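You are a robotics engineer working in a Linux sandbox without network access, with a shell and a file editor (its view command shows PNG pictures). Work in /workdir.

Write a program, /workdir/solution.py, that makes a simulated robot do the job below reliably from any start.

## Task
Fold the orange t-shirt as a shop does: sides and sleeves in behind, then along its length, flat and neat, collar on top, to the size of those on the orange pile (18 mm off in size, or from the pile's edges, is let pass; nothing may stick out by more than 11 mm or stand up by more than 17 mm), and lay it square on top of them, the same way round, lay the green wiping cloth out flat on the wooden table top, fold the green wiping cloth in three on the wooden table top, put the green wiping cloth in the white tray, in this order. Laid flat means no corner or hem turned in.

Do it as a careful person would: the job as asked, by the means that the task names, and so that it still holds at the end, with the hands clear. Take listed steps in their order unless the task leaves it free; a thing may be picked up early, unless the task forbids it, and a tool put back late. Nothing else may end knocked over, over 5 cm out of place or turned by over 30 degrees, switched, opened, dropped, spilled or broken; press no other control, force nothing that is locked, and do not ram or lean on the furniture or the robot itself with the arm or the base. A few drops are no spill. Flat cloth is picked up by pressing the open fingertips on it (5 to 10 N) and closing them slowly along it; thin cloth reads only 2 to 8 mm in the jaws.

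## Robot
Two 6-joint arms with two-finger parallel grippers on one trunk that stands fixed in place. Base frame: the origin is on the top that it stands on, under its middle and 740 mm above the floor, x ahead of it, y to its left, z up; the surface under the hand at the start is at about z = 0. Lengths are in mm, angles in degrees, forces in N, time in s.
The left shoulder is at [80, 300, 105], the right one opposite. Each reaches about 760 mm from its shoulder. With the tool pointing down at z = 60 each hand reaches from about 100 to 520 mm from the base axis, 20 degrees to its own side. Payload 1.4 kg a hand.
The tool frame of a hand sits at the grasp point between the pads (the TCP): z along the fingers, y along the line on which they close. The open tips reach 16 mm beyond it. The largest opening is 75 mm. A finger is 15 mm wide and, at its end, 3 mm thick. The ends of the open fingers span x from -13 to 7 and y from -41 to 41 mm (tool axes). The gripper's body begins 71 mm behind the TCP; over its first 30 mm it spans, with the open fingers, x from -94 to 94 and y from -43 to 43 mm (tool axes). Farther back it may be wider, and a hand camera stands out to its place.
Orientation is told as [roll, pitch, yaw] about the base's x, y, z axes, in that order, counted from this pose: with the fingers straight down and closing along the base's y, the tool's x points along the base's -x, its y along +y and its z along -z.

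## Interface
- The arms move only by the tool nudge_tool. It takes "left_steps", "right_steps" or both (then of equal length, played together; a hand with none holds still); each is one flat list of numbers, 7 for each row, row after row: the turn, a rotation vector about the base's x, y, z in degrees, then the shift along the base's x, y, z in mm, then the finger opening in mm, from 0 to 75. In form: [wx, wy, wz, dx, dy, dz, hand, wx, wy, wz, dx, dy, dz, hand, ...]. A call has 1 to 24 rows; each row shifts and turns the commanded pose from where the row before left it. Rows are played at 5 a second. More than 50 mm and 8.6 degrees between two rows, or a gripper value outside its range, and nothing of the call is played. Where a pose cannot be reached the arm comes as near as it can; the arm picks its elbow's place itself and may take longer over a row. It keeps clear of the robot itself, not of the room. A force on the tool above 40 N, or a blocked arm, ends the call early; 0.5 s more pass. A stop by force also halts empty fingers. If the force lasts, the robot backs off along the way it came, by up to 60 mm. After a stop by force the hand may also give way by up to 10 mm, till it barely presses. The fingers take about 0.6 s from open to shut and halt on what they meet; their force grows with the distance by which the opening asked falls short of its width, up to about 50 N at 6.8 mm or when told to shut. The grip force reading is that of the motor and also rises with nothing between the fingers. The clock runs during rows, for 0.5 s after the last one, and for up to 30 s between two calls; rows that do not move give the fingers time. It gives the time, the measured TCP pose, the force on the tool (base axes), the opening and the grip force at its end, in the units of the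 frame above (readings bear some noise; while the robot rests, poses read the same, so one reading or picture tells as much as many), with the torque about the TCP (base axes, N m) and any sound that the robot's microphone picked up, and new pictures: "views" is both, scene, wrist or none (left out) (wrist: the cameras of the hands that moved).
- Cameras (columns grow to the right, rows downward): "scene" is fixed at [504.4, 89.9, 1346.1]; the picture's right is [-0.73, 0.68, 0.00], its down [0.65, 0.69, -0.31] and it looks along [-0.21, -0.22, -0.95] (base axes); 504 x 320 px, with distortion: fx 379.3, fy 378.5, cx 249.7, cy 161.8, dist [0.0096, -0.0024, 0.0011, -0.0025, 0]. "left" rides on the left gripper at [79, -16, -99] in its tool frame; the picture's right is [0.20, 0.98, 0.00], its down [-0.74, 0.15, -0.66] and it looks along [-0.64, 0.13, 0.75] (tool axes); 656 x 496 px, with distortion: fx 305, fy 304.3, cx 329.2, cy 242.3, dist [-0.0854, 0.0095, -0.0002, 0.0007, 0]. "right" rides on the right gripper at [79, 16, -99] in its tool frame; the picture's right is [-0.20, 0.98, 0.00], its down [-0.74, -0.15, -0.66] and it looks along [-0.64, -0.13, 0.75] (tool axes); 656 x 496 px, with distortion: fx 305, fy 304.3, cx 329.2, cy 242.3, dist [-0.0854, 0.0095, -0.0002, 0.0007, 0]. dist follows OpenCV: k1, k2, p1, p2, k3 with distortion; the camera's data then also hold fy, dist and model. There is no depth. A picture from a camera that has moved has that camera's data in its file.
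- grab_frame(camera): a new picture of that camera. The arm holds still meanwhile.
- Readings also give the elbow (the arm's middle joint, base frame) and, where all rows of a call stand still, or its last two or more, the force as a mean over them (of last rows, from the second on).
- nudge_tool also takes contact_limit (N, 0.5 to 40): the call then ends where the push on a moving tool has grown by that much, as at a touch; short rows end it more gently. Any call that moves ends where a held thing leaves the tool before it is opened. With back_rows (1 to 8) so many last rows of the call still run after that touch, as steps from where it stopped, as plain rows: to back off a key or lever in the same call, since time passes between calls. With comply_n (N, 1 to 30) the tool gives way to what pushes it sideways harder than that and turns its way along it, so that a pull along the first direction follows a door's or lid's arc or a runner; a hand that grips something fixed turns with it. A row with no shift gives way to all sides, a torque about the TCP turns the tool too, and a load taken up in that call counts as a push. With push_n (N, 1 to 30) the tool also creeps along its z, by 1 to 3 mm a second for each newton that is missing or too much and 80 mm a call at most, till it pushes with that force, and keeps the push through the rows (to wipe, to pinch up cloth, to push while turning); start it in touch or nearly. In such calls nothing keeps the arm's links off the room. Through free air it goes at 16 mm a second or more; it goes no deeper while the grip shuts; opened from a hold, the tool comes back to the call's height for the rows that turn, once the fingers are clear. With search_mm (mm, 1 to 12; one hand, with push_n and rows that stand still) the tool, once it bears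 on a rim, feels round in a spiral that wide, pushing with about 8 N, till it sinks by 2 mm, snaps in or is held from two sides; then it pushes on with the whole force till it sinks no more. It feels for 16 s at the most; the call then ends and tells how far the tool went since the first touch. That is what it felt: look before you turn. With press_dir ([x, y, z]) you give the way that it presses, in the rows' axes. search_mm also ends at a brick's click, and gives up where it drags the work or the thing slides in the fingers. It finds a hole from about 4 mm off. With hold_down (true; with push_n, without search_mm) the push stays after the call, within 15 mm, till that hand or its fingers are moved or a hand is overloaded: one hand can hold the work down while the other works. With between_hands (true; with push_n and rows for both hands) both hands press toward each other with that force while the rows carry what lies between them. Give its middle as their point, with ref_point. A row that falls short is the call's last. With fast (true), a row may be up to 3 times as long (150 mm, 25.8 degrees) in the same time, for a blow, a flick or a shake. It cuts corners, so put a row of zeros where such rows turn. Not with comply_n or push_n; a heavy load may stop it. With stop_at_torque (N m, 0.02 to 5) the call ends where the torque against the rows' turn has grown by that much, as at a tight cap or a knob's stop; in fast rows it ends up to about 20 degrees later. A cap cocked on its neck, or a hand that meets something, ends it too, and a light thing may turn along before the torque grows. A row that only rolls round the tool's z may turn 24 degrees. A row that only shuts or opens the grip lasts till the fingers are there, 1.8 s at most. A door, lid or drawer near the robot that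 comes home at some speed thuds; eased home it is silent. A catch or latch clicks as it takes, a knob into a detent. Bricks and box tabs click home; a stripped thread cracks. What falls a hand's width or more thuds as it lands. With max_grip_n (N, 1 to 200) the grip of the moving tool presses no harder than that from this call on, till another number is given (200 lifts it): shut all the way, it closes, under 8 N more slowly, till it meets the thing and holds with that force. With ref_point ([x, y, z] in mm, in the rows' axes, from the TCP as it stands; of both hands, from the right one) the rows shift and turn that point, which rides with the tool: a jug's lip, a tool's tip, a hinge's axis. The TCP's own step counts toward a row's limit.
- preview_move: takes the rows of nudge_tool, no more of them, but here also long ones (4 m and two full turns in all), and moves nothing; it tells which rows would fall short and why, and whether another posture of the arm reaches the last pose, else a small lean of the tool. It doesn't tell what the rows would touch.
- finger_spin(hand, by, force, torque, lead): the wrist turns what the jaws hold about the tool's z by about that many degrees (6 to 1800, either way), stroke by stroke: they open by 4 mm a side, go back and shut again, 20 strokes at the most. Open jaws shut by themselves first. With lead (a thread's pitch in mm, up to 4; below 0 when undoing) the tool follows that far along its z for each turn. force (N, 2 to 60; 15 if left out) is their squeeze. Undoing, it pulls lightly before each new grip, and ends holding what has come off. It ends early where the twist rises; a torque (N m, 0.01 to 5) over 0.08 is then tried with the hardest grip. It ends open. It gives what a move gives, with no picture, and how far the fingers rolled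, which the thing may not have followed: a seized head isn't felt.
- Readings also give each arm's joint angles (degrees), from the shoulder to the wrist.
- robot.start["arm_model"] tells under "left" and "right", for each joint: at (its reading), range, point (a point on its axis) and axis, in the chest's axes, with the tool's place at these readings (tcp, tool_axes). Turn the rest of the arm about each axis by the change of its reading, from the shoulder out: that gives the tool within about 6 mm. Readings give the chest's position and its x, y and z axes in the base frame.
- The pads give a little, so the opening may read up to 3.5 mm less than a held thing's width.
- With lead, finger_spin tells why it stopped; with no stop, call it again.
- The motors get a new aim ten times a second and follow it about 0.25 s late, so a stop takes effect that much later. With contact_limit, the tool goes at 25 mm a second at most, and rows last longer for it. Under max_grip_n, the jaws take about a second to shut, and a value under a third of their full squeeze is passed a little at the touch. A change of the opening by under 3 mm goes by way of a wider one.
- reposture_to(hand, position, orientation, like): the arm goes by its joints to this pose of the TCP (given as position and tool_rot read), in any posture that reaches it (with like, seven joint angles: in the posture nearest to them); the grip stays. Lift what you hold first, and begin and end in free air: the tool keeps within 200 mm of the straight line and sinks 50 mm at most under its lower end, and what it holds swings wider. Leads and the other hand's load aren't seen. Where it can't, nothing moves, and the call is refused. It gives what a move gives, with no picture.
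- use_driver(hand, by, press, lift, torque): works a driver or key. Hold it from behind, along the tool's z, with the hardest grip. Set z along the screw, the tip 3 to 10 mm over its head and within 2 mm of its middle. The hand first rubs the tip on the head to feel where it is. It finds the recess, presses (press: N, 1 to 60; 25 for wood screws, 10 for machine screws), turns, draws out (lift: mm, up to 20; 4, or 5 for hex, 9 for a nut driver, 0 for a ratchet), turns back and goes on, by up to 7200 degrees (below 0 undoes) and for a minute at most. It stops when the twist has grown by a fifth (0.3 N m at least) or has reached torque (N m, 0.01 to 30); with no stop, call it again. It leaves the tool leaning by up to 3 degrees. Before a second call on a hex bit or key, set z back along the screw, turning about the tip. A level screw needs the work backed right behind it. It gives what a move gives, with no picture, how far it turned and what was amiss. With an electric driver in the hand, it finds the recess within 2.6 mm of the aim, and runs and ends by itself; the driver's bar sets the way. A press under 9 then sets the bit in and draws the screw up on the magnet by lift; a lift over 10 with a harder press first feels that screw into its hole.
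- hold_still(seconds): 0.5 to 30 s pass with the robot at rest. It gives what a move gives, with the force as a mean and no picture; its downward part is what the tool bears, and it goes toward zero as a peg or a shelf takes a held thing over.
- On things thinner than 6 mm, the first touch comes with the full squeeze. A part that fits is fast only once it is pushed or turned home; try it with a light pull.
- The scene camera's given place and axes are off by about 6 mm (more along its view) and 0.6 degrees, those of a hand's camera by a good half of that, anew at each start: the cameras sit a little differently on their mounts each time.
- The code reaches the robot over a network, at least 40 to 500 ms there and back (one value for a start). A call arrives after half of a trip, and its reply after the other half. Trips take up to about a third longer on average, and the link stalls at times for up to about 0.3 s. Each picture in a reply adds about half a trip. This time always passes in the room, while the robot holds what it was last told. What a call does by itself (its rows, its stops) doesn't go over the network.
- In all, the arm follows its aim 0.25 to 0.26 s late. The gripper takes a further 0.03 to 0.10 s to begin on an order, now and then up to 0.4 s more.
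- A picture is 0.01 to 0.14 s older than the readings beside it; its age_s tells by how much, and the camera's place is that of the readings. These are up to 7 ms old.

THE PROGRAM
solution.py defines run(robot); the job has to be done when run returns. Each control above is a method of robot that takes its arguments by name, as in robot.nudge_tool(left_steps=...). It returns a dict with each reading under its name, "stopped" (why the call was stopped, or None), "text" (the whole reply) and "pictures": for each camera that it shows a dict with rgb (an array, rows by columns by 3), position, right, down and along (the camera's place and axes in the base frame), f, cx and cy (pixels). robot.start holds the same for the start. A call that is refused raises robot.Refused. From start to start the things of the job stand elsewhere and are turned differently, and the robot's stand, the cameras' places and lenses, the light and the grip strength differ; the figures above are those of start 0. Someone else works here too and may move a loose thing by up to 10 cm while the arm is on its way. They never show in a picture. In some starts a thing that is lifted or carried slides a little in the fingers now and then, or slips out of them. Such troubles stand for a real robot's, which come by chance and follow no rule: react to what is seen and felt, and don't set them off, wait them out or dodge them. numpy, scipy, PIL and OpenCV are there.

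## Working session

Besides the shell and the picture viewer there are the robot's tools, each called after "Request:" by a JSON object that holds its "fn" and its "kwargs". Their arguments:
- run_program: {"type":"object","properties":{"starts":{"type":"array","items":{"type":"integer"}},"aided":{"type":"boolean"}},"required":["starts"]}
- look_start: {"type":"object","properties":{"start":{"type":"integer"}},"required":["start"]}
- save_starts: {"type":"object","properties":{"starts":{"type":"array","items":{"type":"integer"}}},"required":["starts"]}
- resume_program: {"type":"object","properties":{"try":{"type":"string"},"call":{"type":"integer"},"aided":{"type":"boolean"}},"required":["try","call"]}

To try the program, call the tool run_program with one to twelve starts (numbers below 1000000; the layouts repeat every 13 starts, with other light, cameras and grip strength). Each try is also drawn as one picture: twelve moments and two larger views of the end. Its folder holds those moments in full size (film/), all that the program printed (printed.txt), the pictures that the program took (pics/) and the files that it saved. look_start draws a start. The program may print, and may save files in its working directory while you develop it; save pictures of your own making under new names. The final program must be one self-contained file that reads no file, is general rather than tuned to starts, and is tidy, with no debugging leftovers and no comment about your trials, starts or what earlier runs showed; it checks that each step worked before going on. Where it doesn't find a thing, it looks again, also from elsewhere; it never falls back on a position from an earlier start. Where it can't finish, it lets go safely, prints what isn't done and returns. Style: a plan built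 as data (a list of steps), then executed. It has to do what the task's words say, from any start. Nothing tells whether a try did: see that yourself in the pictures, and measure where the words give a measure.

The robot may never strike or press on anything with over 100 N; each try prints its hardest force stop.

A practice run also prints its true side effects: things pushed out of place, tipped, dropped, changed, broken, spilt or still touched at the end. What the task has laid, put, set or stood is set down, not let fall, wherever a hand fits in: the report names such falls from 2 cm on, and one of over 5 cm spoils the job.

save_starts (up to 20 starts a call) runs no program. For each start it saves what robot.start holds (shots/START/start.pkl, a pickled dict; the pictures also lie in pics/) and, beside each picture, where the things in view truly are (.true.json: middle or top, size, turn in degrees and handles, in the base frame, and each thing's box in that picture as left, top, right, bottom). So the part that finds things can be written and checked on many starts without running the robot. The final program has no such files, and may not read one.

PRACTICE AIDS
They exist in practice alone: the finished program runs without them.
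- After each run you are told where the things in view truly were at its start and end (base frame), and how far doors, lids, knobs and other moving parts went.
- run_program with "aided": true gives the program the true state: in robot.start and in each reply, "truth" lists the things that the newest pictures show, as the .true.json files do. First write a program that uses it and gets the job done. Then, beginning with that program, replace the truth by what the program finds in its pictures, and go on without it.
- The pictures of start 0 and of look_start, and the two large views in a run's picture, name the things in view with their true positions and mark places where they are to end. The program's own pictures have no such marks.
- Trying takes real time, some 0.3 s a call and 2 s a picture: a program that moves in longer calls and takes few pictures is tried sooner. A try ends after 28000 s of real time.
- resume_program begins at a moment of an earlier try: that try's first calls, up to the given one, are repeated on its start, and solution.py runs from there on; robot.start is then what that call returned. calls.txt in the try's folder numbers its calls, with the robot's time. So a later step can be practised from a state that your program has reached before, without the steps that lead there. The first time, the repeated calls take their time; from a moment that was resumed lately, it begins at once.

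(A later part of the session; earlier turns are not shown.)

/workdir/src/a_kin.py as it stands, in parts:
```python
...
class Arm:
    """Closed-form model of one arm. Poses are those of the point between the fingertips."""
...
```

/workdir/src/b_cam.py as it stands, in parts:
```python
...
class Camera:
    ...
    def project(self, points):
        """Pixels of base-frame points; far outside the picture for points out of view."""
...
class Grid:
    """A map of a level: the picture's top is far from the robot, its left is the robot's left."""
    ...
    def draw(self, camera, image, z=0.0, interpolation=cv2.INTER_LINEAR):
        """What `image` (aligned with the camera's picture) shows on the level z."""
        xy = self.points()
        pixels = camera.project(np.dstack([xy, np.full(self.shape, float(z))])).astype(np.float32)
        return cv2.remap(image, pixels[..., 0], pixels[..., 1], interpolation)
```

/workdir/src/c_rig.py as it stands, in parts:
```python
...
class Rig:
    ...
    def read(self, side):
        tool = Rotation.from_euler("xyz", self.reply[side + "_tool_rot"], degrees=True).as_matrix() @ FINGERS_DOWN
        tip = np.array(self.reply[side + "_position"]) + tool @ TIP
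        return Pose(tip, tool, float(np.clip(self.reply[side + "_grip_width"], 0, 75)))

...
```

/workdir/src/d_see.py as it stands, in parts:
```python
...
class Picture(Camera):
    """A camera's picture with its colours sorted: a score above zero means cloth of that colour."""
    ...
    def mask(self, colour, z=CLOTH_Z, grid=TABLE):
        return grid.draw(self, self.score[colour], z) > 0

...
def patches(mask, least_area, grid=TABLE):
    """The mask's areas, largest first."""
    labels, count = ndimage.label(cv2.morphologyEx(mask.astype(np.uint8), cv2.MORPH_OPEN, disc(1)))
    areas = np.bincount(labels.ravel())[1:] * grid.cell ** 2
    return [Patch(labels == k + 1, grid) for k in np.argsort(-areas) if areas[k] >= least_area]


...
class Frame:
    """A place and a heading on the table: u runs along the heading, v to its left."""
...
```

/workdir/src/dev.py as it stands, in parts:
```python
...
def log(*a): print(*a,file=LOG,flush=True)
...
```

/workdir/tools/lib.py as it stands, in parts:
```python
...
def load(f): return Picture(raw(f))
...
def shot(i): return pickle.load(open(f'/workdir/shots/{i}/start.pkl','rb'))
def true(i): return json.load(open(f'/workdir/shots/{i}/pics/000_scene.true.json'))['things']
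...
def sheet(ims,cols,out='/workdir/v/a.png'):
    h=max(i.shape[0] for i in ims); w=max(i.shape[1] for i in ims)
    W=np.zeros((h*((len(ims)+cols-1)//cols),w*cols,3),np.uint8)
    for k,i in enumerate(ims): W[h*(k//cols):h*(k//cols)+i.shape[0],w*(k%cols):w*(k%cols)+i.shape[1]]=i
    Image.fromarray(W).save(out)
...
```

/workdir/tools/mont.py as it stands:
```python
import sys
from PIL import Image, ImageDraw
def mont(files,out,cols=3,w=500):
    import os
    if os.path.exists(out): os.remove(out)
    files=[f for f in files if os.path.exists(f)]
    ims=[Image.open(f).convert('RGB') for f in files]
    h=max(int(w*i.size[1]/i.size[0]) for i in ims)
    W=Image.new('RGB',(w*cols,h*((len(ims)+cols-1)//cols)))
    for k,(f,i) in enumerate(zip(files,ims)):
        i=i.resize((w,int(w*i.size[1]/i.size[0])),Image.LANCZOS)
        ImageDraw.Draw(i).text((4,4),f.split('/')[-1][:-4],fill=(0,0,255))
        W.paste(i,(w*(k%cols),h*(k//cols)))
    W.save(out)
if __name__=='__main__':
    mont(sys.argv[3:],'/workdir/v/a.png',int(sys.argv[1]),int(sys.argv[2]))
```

```bash
cd /workdir; python3 - <<'E'
import pickle,numpy as np
L=pickle.load(open('runs/012_start11/log.pkl','rb'))
for e in L:
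    if e['n'] in (44,78,90): print(e['n'],e['text'][:1500]); print(np.array(e['kw']['right_steps']).reshape(-1,7).round(1)); print(e['aim']['right'][0], e['right_position']); print([k for k in e])
E
```

```text
44 clock: 60.5
left_position: [253.5, 299.8, 215.0]
left_tool_rot: [-0.3, -22.0, 0.1]
left_force: [0.0, 0.1, 0.8]
left_wrist_torque: [0.0, 0.0, 0.0]
left_grip_width: 75.0
left_gripper_force: 0.1
left_joint angles: [-0.2, -23.3, 0.0, 102.0, 79.2, 89.6, -0.2]
left_elbow: [-23.4, 299.5, 346.6]
right_position: [442.2, -43.5, 65.9]
right_tool_rot: [1.6, -2.9, 1.1]
right_force: [-3.2, -1.6, -1.8]
right_wrist_torque: [0.06, -0.11, 0.03]
right_grip_width: 25.0
right_gripper_force: 0.0
right_joint angles: [31.2, 55.4, 0.0, 36.1, 85.1, 90.1, 30.0]
right_elbow: [262.2, -178.7, 254.4]
right hand out of reach, approached as far as the arm can: row 6 (row 6: joint 4 at its end (1 is at the shoulder); short by 21.0 mm and 0.0 degrees)
right joints allow a turn about the tool's z of: [90.0, 0.0]
chest position: [0.0, -0.1, 105.1]
chest axes: [[1.0, 0.0, 0.0], [0.0, 1.0, 0.0], [0.0, 0.0, 1.0]]
[[ 0.   0.   0.   0.   0.   1.3  8.3]
 [ 0.   0.   0.   0.   0.   1.3 16.7]
 [ 0.   0.   0.   0.   0.   1.3 25. ]
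 [ 0.   0.   0.   0.   0.  17.  25. ]
 [ 0.   0.   0.   0.   0.  17.  25. ]
 [ 0.   0.   0.   0.   0.  20.5 25. ]
 [ 0.   0.   0.   0.   0.  20.5 25. ]]
[434.4590975  -48.50644747  89.62502997] [442.2, -43.5, 65.9]
['stopped', 'text', 'clock', 'left_position', 'left_tool_rot', 'left_force', 'left_wrist_torque', 'left_grip_width', 'left_gripper_force', 'left_joint angles', 'left_elbow', 'right_position', 'right_tool_rot', 'right_force', 'right_wrist_torque', 'right_grip_width', 'right_gripper_force', 'right_joint angles', 'right_elbow', 'right hand out of reach, approached as far as the arm can', "right joints allow a turn about the tool's z of", 'chest position', 'chest axes', 'truth', 'name', 'kw', 'wall', 'n', 'pictures', 'aim']
78 clock: 110.5
left_position: [254.0, 293.6, 224.4]
left_tool_rot: [-0.2, -22.3, -0.3]
left_force: [0.0, 0.2, 0.6]
left_wrist_torque: [-0.02, -0.02, 0.01]
left_grip_width: 25.4
left_gripper_force: 0.1
left_joint angles: [1.8, -22.5, 0.0, 99.3, 81.0, 90.4, 1.4]
left_elbow: [-20.5, 303.5, 349.3]
right_position: [587.6, -253.5, 65.4]
right_tool_rot: [-9.7, -1.3, 92.1]
right_force: [-5.0, -0.6, -1.8]
right_wrist_torque: [0.04, -0.27, 0.01]
right_grip_width: 24.8
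right_gripper_force: 0.1
right_joint angles: [9.8, 60.5, 0.0, 27.5, 82.1, 90.0, -82.3]
right_elbow: [305.2, -258.7, 234.7]
right hand out of reach, approached as far as the arm can: row 5 (row 5: joint 4 at its end (1 is at the shoulder); short by 7.0 mm and 0.0 degrees)
right joints allow a turn about the tool's z of: [0.0, -30.0]
chest position: [0.0, -0.1, 105.1]
chest axes: [[1.0, 0.0, 0.0], [0.0, 1.0, 0.0], [0.0, 0.0, 1.0]]
[[ 0.   0.   0.   0.   0.   1.3  8.3]
 [ 0.   0.   0.   0.   0.   1.3 16.7]
 [ 0.   0.   0.   0.   0.   1.3 25. ]
 [ 0.   0.   0.  -1.1 -0.1 17.  25. ]
 [ 0.   0.   0.  -1.1 -0.1 17.  25. ]
 [ 0.   0.   0.  -0.1 -0.  20.5 25. ]
 [ 0.   0.   0.  -0.1 -0.  20.5 25. ]]
[ 565.13975288 -250.23300174   94.22819163] [587.6, -253.5, 65.4]
['stopped', 'text', 'clock', 'left_position', 'left_tool_rot', 'left_force', 'left_wrist_torque', 'left_grip_width', 'left_gripper_force', 'left_joint angles', 'left_elbow', 'right_position', 'right_tool_rot', 'right_force', 'right_wrist_torque', 'right_grip_width', 'right_gripper_force', 'right_joint angles', 'right_elbow', 'right hand out of reach, approached as far as the arm can', "right joints allow a turn about the tool's z of", 'chest position', 'chest axes', 'truth', 'name', 'kw', 'wall', 'n', 'pictures', 'aim']
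90 clock: 126.6
left_position: [487.5, -143.1, 218.0]
left_tool_rot: [-56.5, -28.8, -0.4]
left_force: [-1.1, -0.3, -0.4]
left_wrist_torque: [-0.02, -0.01, -0.01]
left_grip_width: 0.0
left_gripper_force: 42.5
left_joint angles: [35.8, 50.5, 0.0, 32.7, 41.4, 58.3, 36.6]
left_elbow: [241.2, 169.9, 272.1]
right_position: [441.9, -361.9, 214.5]
right_tool_rot: [34.6, -25.3, -6.7]
right_force: [0.9, -1.4, 0.5]
right_wrist_torque: [-0.01, 0.03, -0.05]
right_grip_width: 1.1
right_gripper_force: 56.2
right_joint angles: [-23.6, 24.6, 0.0, 59.6, 82.8, 49.8, -20.1]
right_elbow: [181.7, -353.2, 348.2]
left joints allow a turn about the tool's z of: [150.0, -80.0]
right joints allow a turn about the tool's z of: [140.0, -100.0]
chest position: [0.0, -0.1, 105.1]
chest axes: [[1.0, 0.0, 0.0], [0.0, 1.0, 0.0], [0.0, 0.0, 1.0]]
stopped in row 14 (left hand): the held thing left the tool; the commanded pose is now the measured one
[[ 0.  -0.2 -0.  -0.5 -6.1  7.6  0. ]
 [ 0.  -0.2 -0.  -0.5 -6.1  7.6  0. ]
 [ 0.  -0.2 -0.  -0.5 -6.1  7.6  0. ]
 [ 7.4 -0.9  0.   3.5 -2.5 17.9  0. ]
 [ 7.4 -0.9  0.   3.5 -2.5 17.6  0. ]
 [ 7.4 -0.9 -0.   3.5 -2.4 17.3  0. ]
 [ 7.4 -0.9 -0.   3.5 -2.3 17.1  0. ]
 [-0.6 -5.3  0.  16.9 -2.2 26.3  0. ]
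 [-0.6 -5.3 -0.  17.  -2.2 26.2  0. ]
 [-0.6 -5.3  0.  17.  -2.2 26.1  0. ]
 [-0.5 -4.6 -0.  18.9 -2.4 17.   0. ]
 [-0.5 -4.6 -0.  18.9 -2.4 16.9  0. ]
 [-0.5 -4.6 -0.  19.  -2.4 16.8  0. ]
 [-0.7 -6.   0.  -1.   0.1 33.9  0. ]
 [-0.7 -6.  -0.  -0.9  0.1 33.8  0. ]]
[ 491.79281542 -349.43445734  292.69679112] [441.9, -361.9, 214.5]
['stopped', 'text', 'clock', 'left_position', 'left_tool_rot', 'left_force', 'left_wrist_torque', 'left_grip_width', 'left_gripper_force', 'left_joint angles', 'left_elbow', 'right_position', 'right_tool_rot', 'right_force', 'right_wrist_torque', 'right_grip_width', 'right_gripper_force', 'right_joint angles', 'right_elbow', "left joints allow a turn about the tool's z of", "right joints allow a turn about the tool's z of", 'chest position', 'chest axes', 'stopped in row 14 (left hand)', 'truth', 'name', 'kw', 'wall', 'n', 'pictures', 'aim']
```

```bash
cd /workdir; cat src/x1.py | sed -n '/def dump/,$p'; sed -n '/def green/,/^def [a-f,h-z]/p' src/e5.py; ls runs | tr '\n' ' '; grep -l "green\|own_corners" runs/00[5-8]*/log.txt | head -30
```

```text
def dump(rig):
    s='right'; A=rig.pose(s,(420,-250),3,0,60)
    rig.travel({s:A.shifted(30*UP)}); rig.move({s:[rig.pressing(s,A,6),rig.pressing(s,A.shifted(.1*UP,0),6)]},grip_speed=80)
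    rig.travel({s:rig.pose(s,(560,-250),380,None,0)}); rig.travel({s:rig.pose(s,(815,-290),230,None,0)}); rig.move({s:[rig.aim[s].shifted(UP,60)]},grip_speed=200)
    rig.travel({s:rig.pose(s,(500,-300),200,None,60)})
def green(rig,k,shake):
    dump(rig); P=survey(rig,'start','green'); T=truth(rig,'green wiping cloth'); s='right'
    C=np.array(T['own_corners'])[:,:2]; c=np.array(T['centre'][:2])
    g=c if k is None else C[k]+28*unit(c-C[k]); h=rig.arms[s].outward(g); n=along(h+90)
    rig.travel({s:rig.pose(s,c,130,None,70)}); wrist(rig,s,'over')
    A=rig.pose(s,g,3,h,45); rig.travel({s:A.shifted(70*UP)}); rig.move({s:[A,rig.pressing(s,A,5)]}); wrist(rig,s,'press'); rig.move({s:[rig.pressing(s,A.shifted(.1*UP,0),6)]},grip_speed=30); show(rig,'shut',[s])
    rig.travel({s:rig.pose(s,g+[40,40],200,None,0)}); rig.travel({s:rig.pose(s,(560,-330),430,None,0),'left':rig.pose('left',(400,80),230,-75,70,lean=60)}); show(rig,'hang'); wrist(rig,'left','hang'); log(truth(rig,'green wiping cloth'))
    if shake:
        a=rig.aim[s]; rig.move({s:[a.shifted(-60*UP),a.shifted(30*UP),a.shifted(-60*UP),a.shifted(30*UP),a]},speed=700); wrist(rig,'left','shaken'); log(truth(rig,'green wiping cloth'))
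    rig.move({s:[rig.pose(s,(560-330*t,-330+180*t),z,None,0) for t,z in ((0,360),(.2,260),(.4,170),(.6,90),(.8,40),(1,14))]},speed=250); show(rig,'laid',[s])
    rig.move({s:[rig.aim[s].shifted(UP,30)]},grip_speed=80); up(rig,[s],60)
    P=survey(rig,'laid','green'); rig.travel({s:rig.pose(s,P.centre,220,None,70)}); wrist(rig,s,'over'); park(rig)
def run(robot):
002_start1 003_start1 004_start1 004_start3 006_start16 006_start22 006_start29 006_start3 006_start35 006_start9 007_start1 007_start10 007_start11 007_start2 007_start4 007_start5 007_start6 007_start7 008_start0 008_start1 008_start10 008_start11 008_start12 008_start2 008_start3 008_start4 008_start5 008_start6 008_start7 008_start8 009_start1 009_start10 009_start11 009_start2 009_start4 009_start5 009_start6 009_start7 010_start10 011_start5 012_start1 012_start10 012_start11 012_start2 012_start4 012_start5 012_start6 012_start9 runs/008_start0/log.txt
runs/008_start1/log.txt
runs/008_start10/log.txt
runs/008_start11/log.txt
runs/008_start12/log.txt
runs/008_start2/log.txt
runs/008_start3/log.txt
runs/008_start4/log.txt
runs/008_start5/log.txt
runs/008_start6/log.txt
runs/008_start7/log.txt
runs/008_start8/log.txt
```

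```bash
cd /workdir; ls runs/008_start*/w_*hang* ; python3 tools/mont.py 4 400 $(for f in runs/008_start*/w_*hang*; do d=$(dirname $f); ls $d/w_*over.png | head -1; ls $d/w_*press.png; echo $f; ls $d/w_*over.png | tail -1; done)
```

```text
runs/008_start0/w_017_hang.png
runs/008_start12/w_017_hang.png
runs/008_start3/w_017_hang.png
runs/008_start8/w_017_hang.png
```

View /workdir/v/a.png

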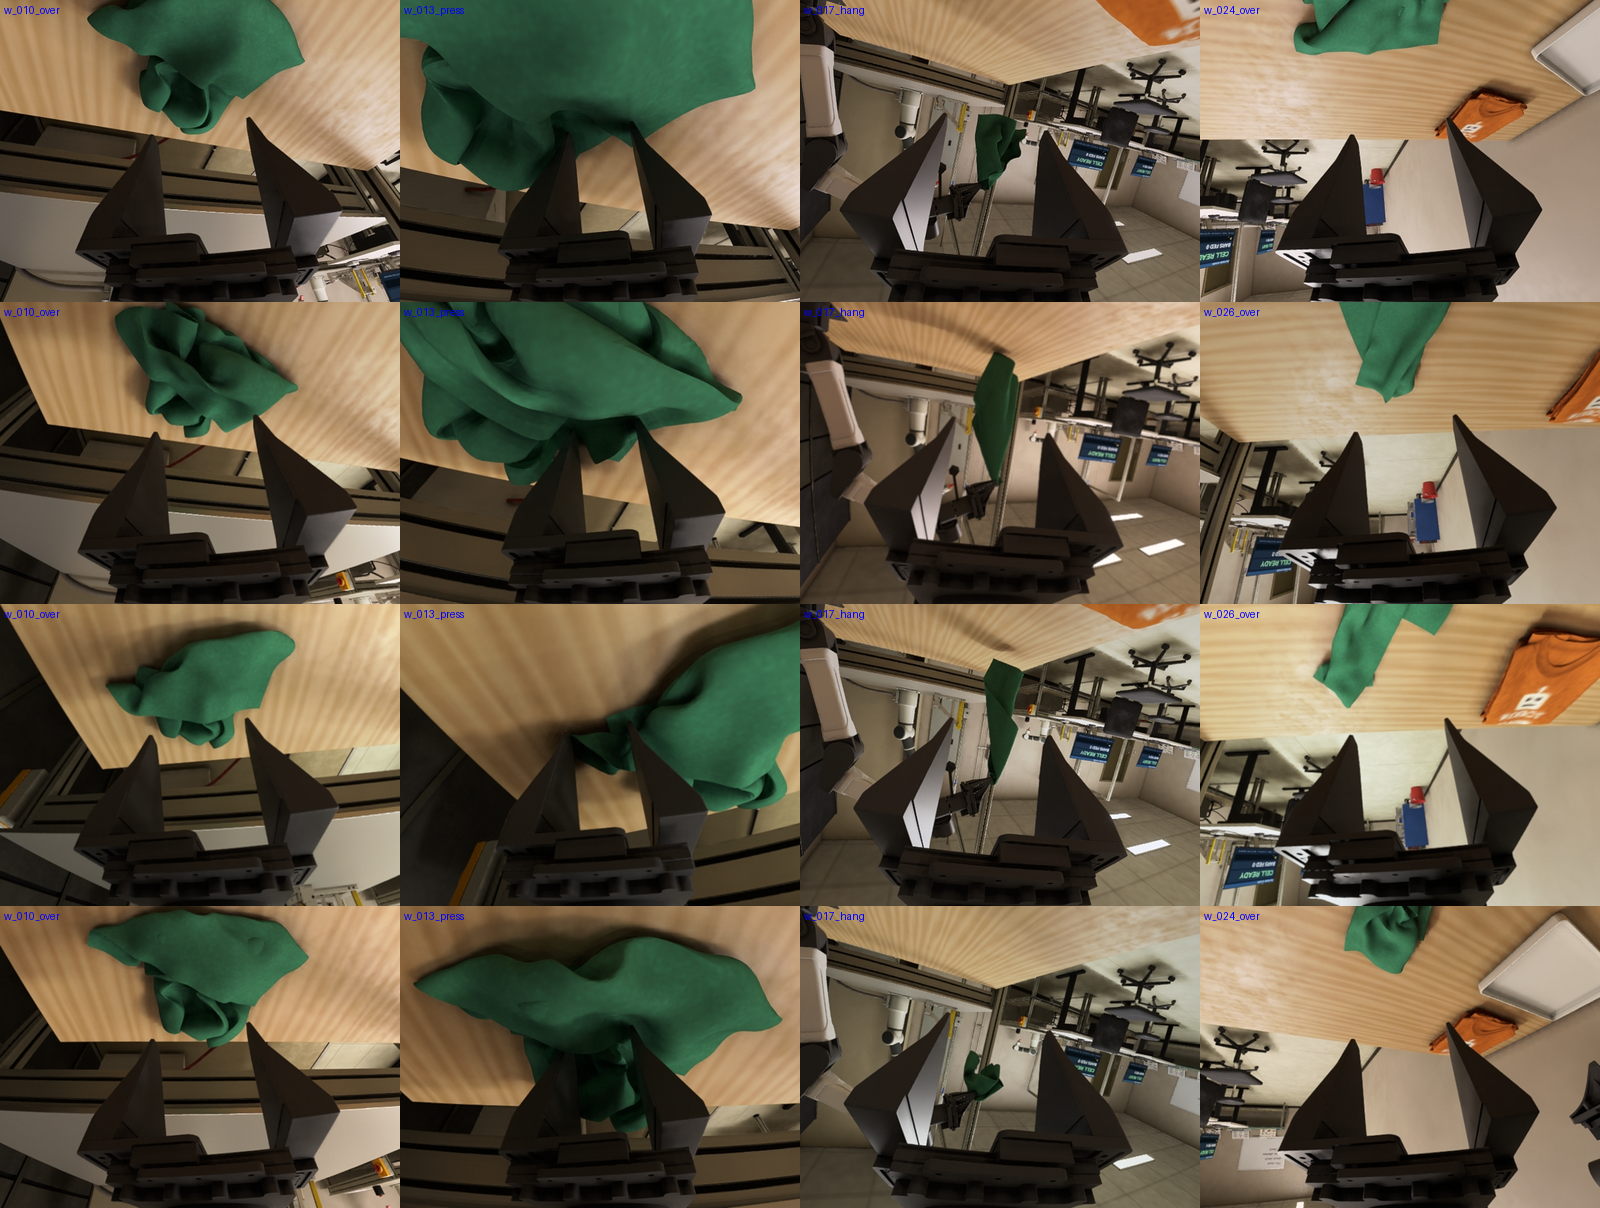

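```bash
cd /workdir; python3 - <<'E'
exec(open('tools/lib.py').read())
for i in (1,14,27,2,15,28):
    T=true(i); print(i,[(t['centre'],t.get('own_corners'),t.get('size')) for t in T if t['name'].startswith('green')])
for i in range(13):
    T=true(i); print(i,[(t['centre'][:2],t['yaw']) for t in T if t['name'].startswith('folded') and t['centre'][2]>20],[(t['centre'][:2],t['yaw']) for t in T if t['name'].startswith('white')])
ims=[]
for r,fs in (('012_start11',('top_068_half','top_080_towed')),('012_start10',('top_034_fold','top_036_fold','top_062_half'))):
    for f in fs:
        p=f'runs/{r}/{f}.png'
        if os.path.exists(p): ims.append(np.array(Image.open(p).crop((280,0,620,400)).resize((400,470),Image.LANCZOS)))
ims+= [np.array(Image.open(f'runs/012_start10/{f}').resize((400,302))) for f in sorted(os.listdir('runs/012_start10')) if f.startswith('w_') and ('after' in f or 'tow' in f or 'land' in f)]
sheet(ims,4)
E
```

```text
1 [([142.0, -624.0, 16.0], [[146.0, -738.0, 1.0], [97.0, -679.0, 1.0], [15.0, -573.0, 1.0], [222.0, -669.0, 1.0]], None)]
14 [([142.0, -624.0, 16.0], [[146.0, -738.0, 1.0], [97.0, -679.0, 1.0], [15.0, -573.0, 1.0], [222.0, -669.0, 1.0]], None)]
27 [([142.0, -624.0, 16.0], [[146.0, -738.0, 1.0], [97.0, -679.0, 1.0], [15.0, -573.0, 1.0], [222.0, -669.0, 1.0]], None)]
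2 [([171.0, -631.0, 16.0], [[224.0, -726.0, 1.0], [159.0, -712.0, 1.0], [66.0, -648.0, 1.0], [236.0, -661.0, 3.0]], None)]
15 [([171.0, -631.0, 16.0], [[224.0, -726.0, 1.0], [159.0, -712.0, 1.0], [66.0, -648.0, 1.0], [236.0, -661.0, 3.0]], None)]
28 [([171.0, -631.0, 16.0], [[224.0, -726.0, 1.0], [159.0, -712.0, 1.0], [66.0, -648.0, 1.0], [236.0, -661.0, 3.0]], None)]
0 [([554.0, 129.0], 83.0)] [([265.0, 266.0], 76.0)]
1 [([523.0, 164.0], 100.0)] [([258.0, 216.0], -89.0)]
2 [([573.0, 213.0], 93.0)] [([258.0, 222.0], 109.0)]
3 [([515.0, 91.0], 91.0)] [([240.0, 226.0], 90.0)]
4 [([566.0, 133.0], 94.0)] [([267.0, 240.0], -77.0)]
5 [([556.0, 151.0], 104.0)] [([290.0, 226.0], 90.0)]
6 [([524.0, 190.0], 86.0)] [([251.0, 267.0], -92.0)]
7 [([574.0, 187.0], 94.0)] [([290.0, 226.0], 90.0)]
8 [([500.0, 212.0], 91.0)] [([240.0, 226.0], 90.0)]
9 [([502.0, 145.0], 99.0)] [([240.0, 226.0], 90.0)]
10 [([552.0, 226.0], 97.0)] [([290.0, 226.0], 90.0)]
11 [([548.0, 145.0], 94.0)] [([290.0, 226.0], 90.0)]
12 [([547.0, 225.0], 93.0)] [([290.0, 226.0], 90.0)]
```

View /workdir/v/a.png

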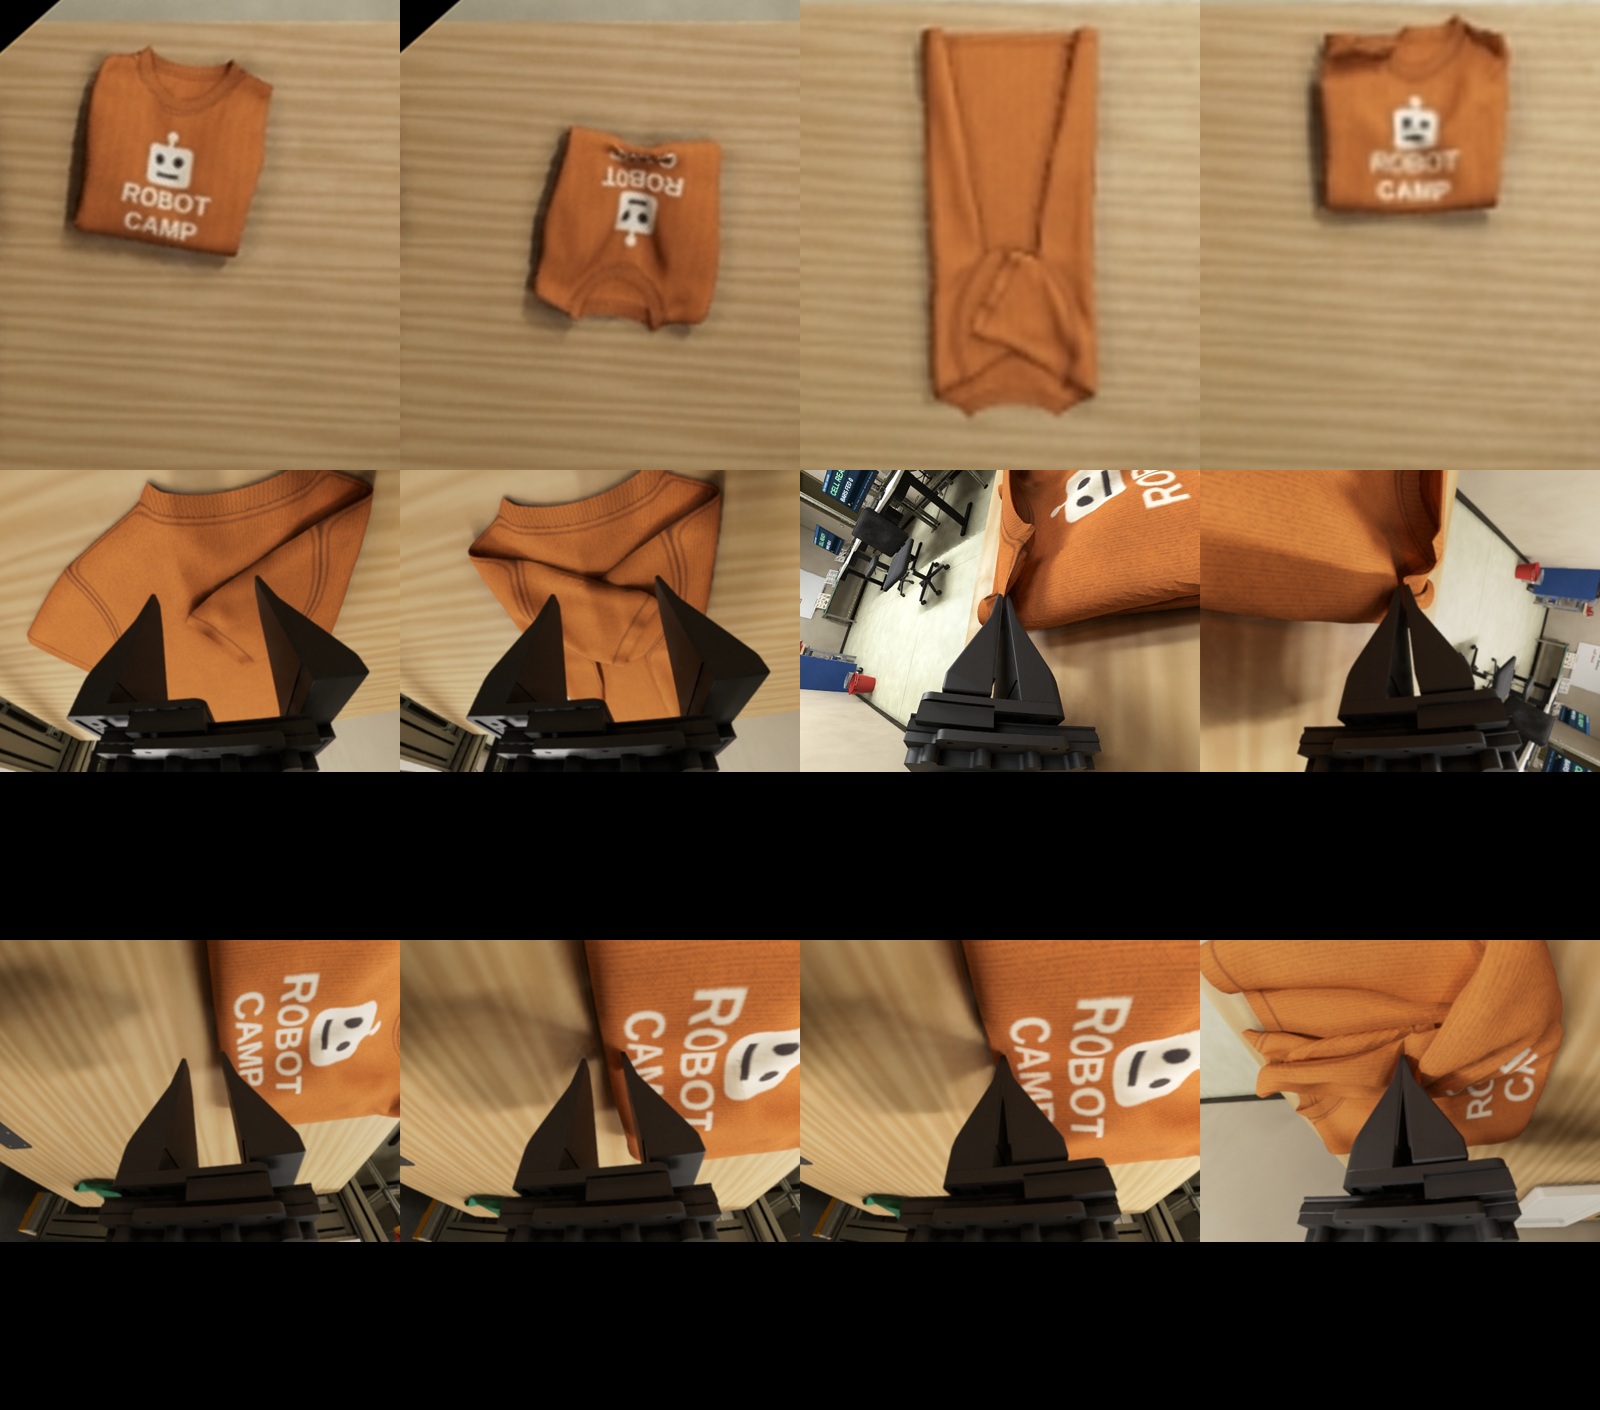

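```bash
cd /workdir; python3 - <<'E'
exec(open('tools/lib.py').read())
G=Grid((80,760),(-80,480),2.0)
ims=[]
for i in range(40):
    p=Picture(shot(i)['pictures']['scene'])
    im=G.draw(p,p.rgb,30,cv2.INTER_CUBIC); cv2.putText(im,str(i),(5,20),0,.7,(0,0,255),2); ims.append(cv2.resize(im,None,fx=.72,fy=.72))
sheet(ims,8)
a=Arm('right',shot(0)); print(a.limits,a.crook,a.upper,a.fore,a.link,a.hand,a.base,a.offset)
E
```

```text
[[-148.  173.]
 [ -88.  118.]
 [   2.  175.]
 [ -88.   88.]
 [   2.  178.]
 [-118.  118.]] 13.757407439085924 264.0174236674542 252.29349971808628 73.96683636971908 [ 41.    0.  182.3] [  60.2 -299.8  105.1] 20.00099997500125
```

View /workdir/v/a.png

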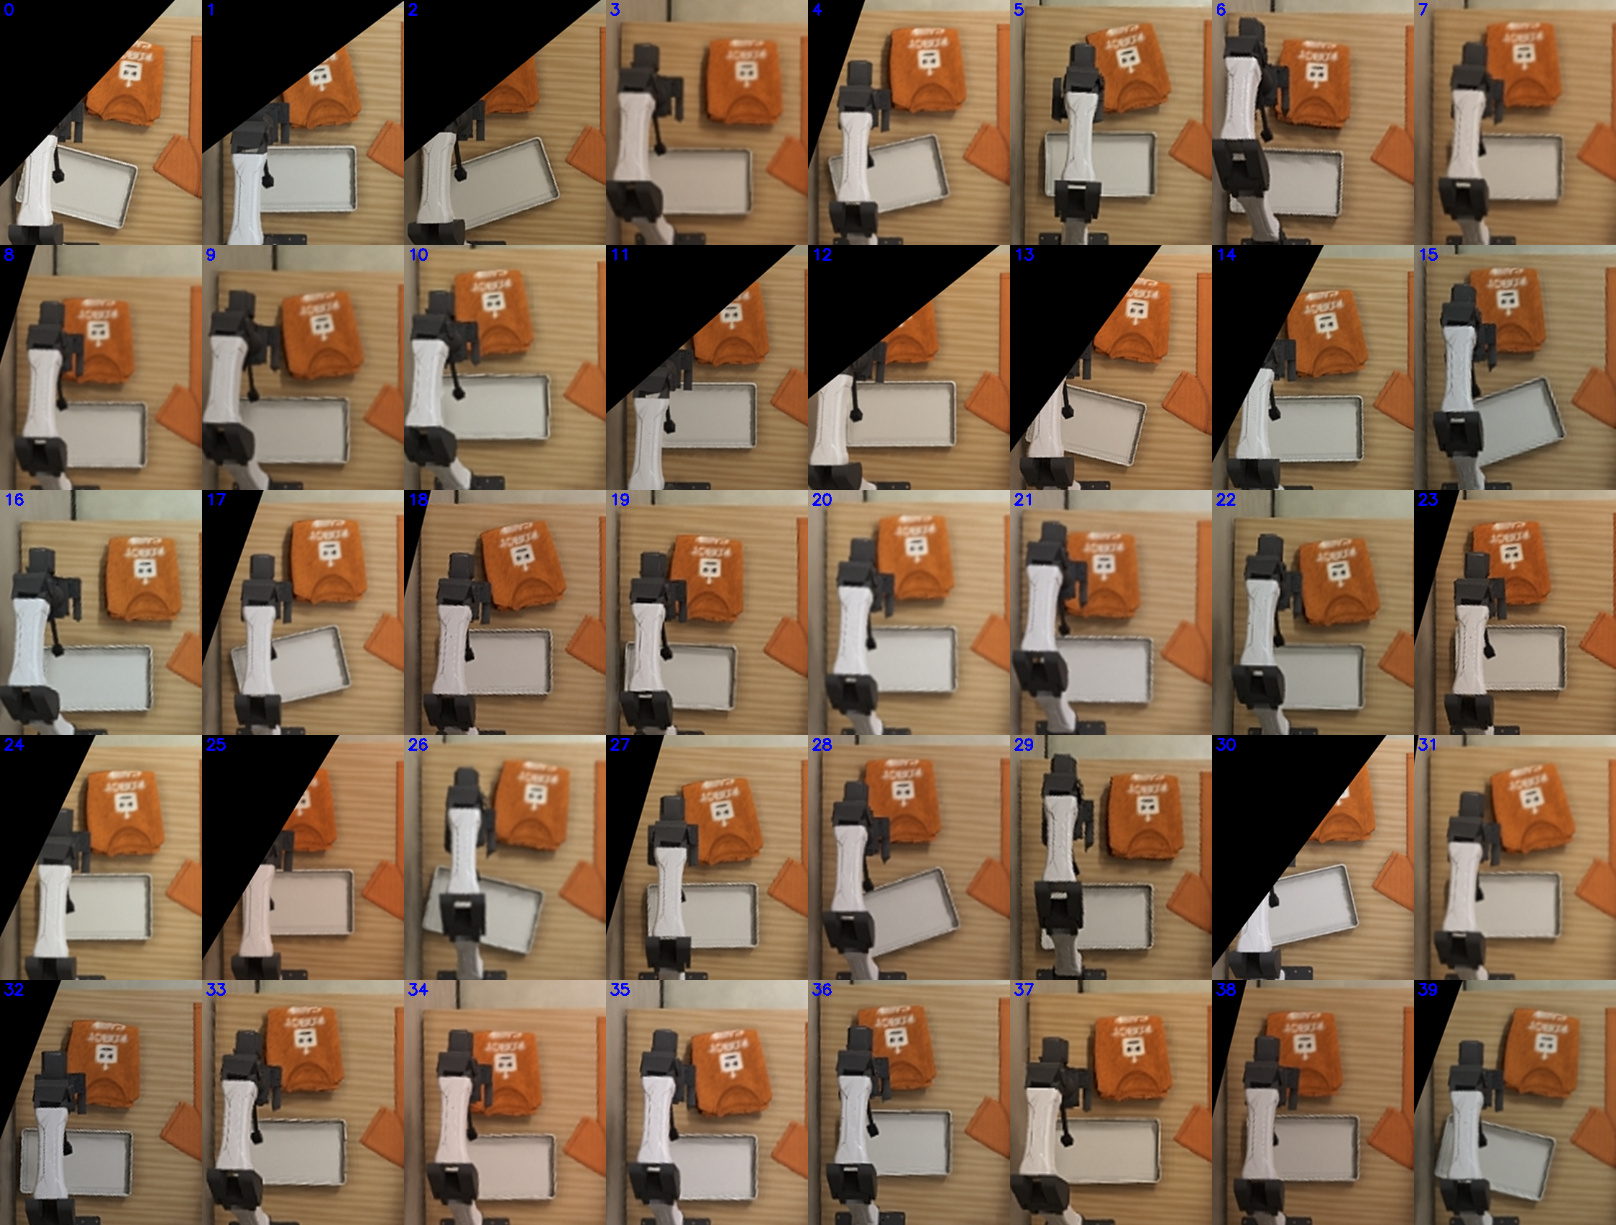

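```bash
cd /workdir; python3 - <<'E'
exec(open('tools/lib.py').read())
acc=[];ims=[]
for i in (3,7,16,17,18,20,22,24,26,27,28,29,31,33,35,37,39):
    p=Picture(shot(i)['pictures']['scene']); T=[t for t in true(i) if t['name'].startswith('folded') and t['centre'][2]>20][0]
    P=min(patches(p.mask('orange',35),8000),key=lambda q:np.linalg.norm(q.centre-T['centre'][:2]))
    F=Frame(P.centre,T['yaw']-90); u,v=np.meshgrid(np.arange(160,-160,-1.),np.arange(160,-160,-1.),indexing='ij')
    xy=F.origin+np.dstack([u,v])@F.axes; px=p.project(np.dstack([xy,0*u+35])).astype(np.float32)
    acc.append(cv2.remap(p.score['orange'],px[...,0],px[...,1],1)>0); ims.append(cv2.remap(p.rgb,px[...,0],px[...,1],2))
    print(i,P.centre-T['centre'][:2],round(P.area),end=' | ')
m=np.mean(acc,0)>.5; m=ndimage.binary_fill_holes(m)
print(); print([(160-r,int(160-np.nonzero(m[r])[0].min()),int(160-np.nonzero(m[r])[0].max())) for r in range(0,320,12) if m[r].any()])
print([(160-c,int(160-np.nonzero(m[:,c])[0].min()),int(160-np.nonzero(m[:,c])[0].max())) for c in range(0,320,15) if m[:,c].any()])
sheet([cv2.resize(np.mean(ims,0).astype(np.uint8),None,fx=1.55,fy=1.55),np.array(Image.open('runs/012_start11/w_101_done.png'))[:, :],shot(6)['pictures']['left']['rgb']],3)
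E
```

```text
3 [ 9.3 11.5] 49144 | 7 [  4. -13.] 43084 | 16 [-20.4  -1.7] 38876 | 17 [-10.2   3.6] 45520 | 18 [-13.9   3.3] 46260 | 20 [-14.   -4.7] 36388 | 22 [ -5.4 -12.4] 45868 | 24 [-10.2  -5.3] 46608 | 26 [ 4.2 -0.3] 45796 | 27 [-5.  -8.7] 41064 | 28 [ 4.7 -0.7] 39492 | 29 [ 9.3 19.7] 47688 | 31 [-8.3  4.9] 46796 | 33 [-9.4  9.9] 44872 | 35 [-6.9 -8. ] 45316 | 37 [-11.7   1.3] 48244 | 39 [-4.2 -0.4] 45628 | 
[(124, 76, 35), (112, 91, -90), (100, 95, -95), (88, 98, -96), (76, 101, -99), (64, 104, -100), (52, 105, -101), (40, 107, -102), (28, 108, -104), (16, 109, -104), (4, 110, -105), (-8, 109, -105), (-20, 106, -106), (-32, 104, -107), (-44, 100, -107), (-56, 100, -108), (-68, 99, -109), (-80, 96, -105), (-92, 95, -96), (-104, 87, -90), (-116, -23, -61), (-152, -155, -159)]
[(100, 83, -56), (85, 120, -105), (70, 124, -108), (55, 125, -111), (40, 125, -114), (25, 102, -112), (10, 101, -112), (-5, 102, -113), (-20, 104, -115), (-35, 105, -116), (-50, 107, -116), (-65, 117, -115), (-80, 116, -110), (-95, 107, -95), (-155, -152, -159)]
```

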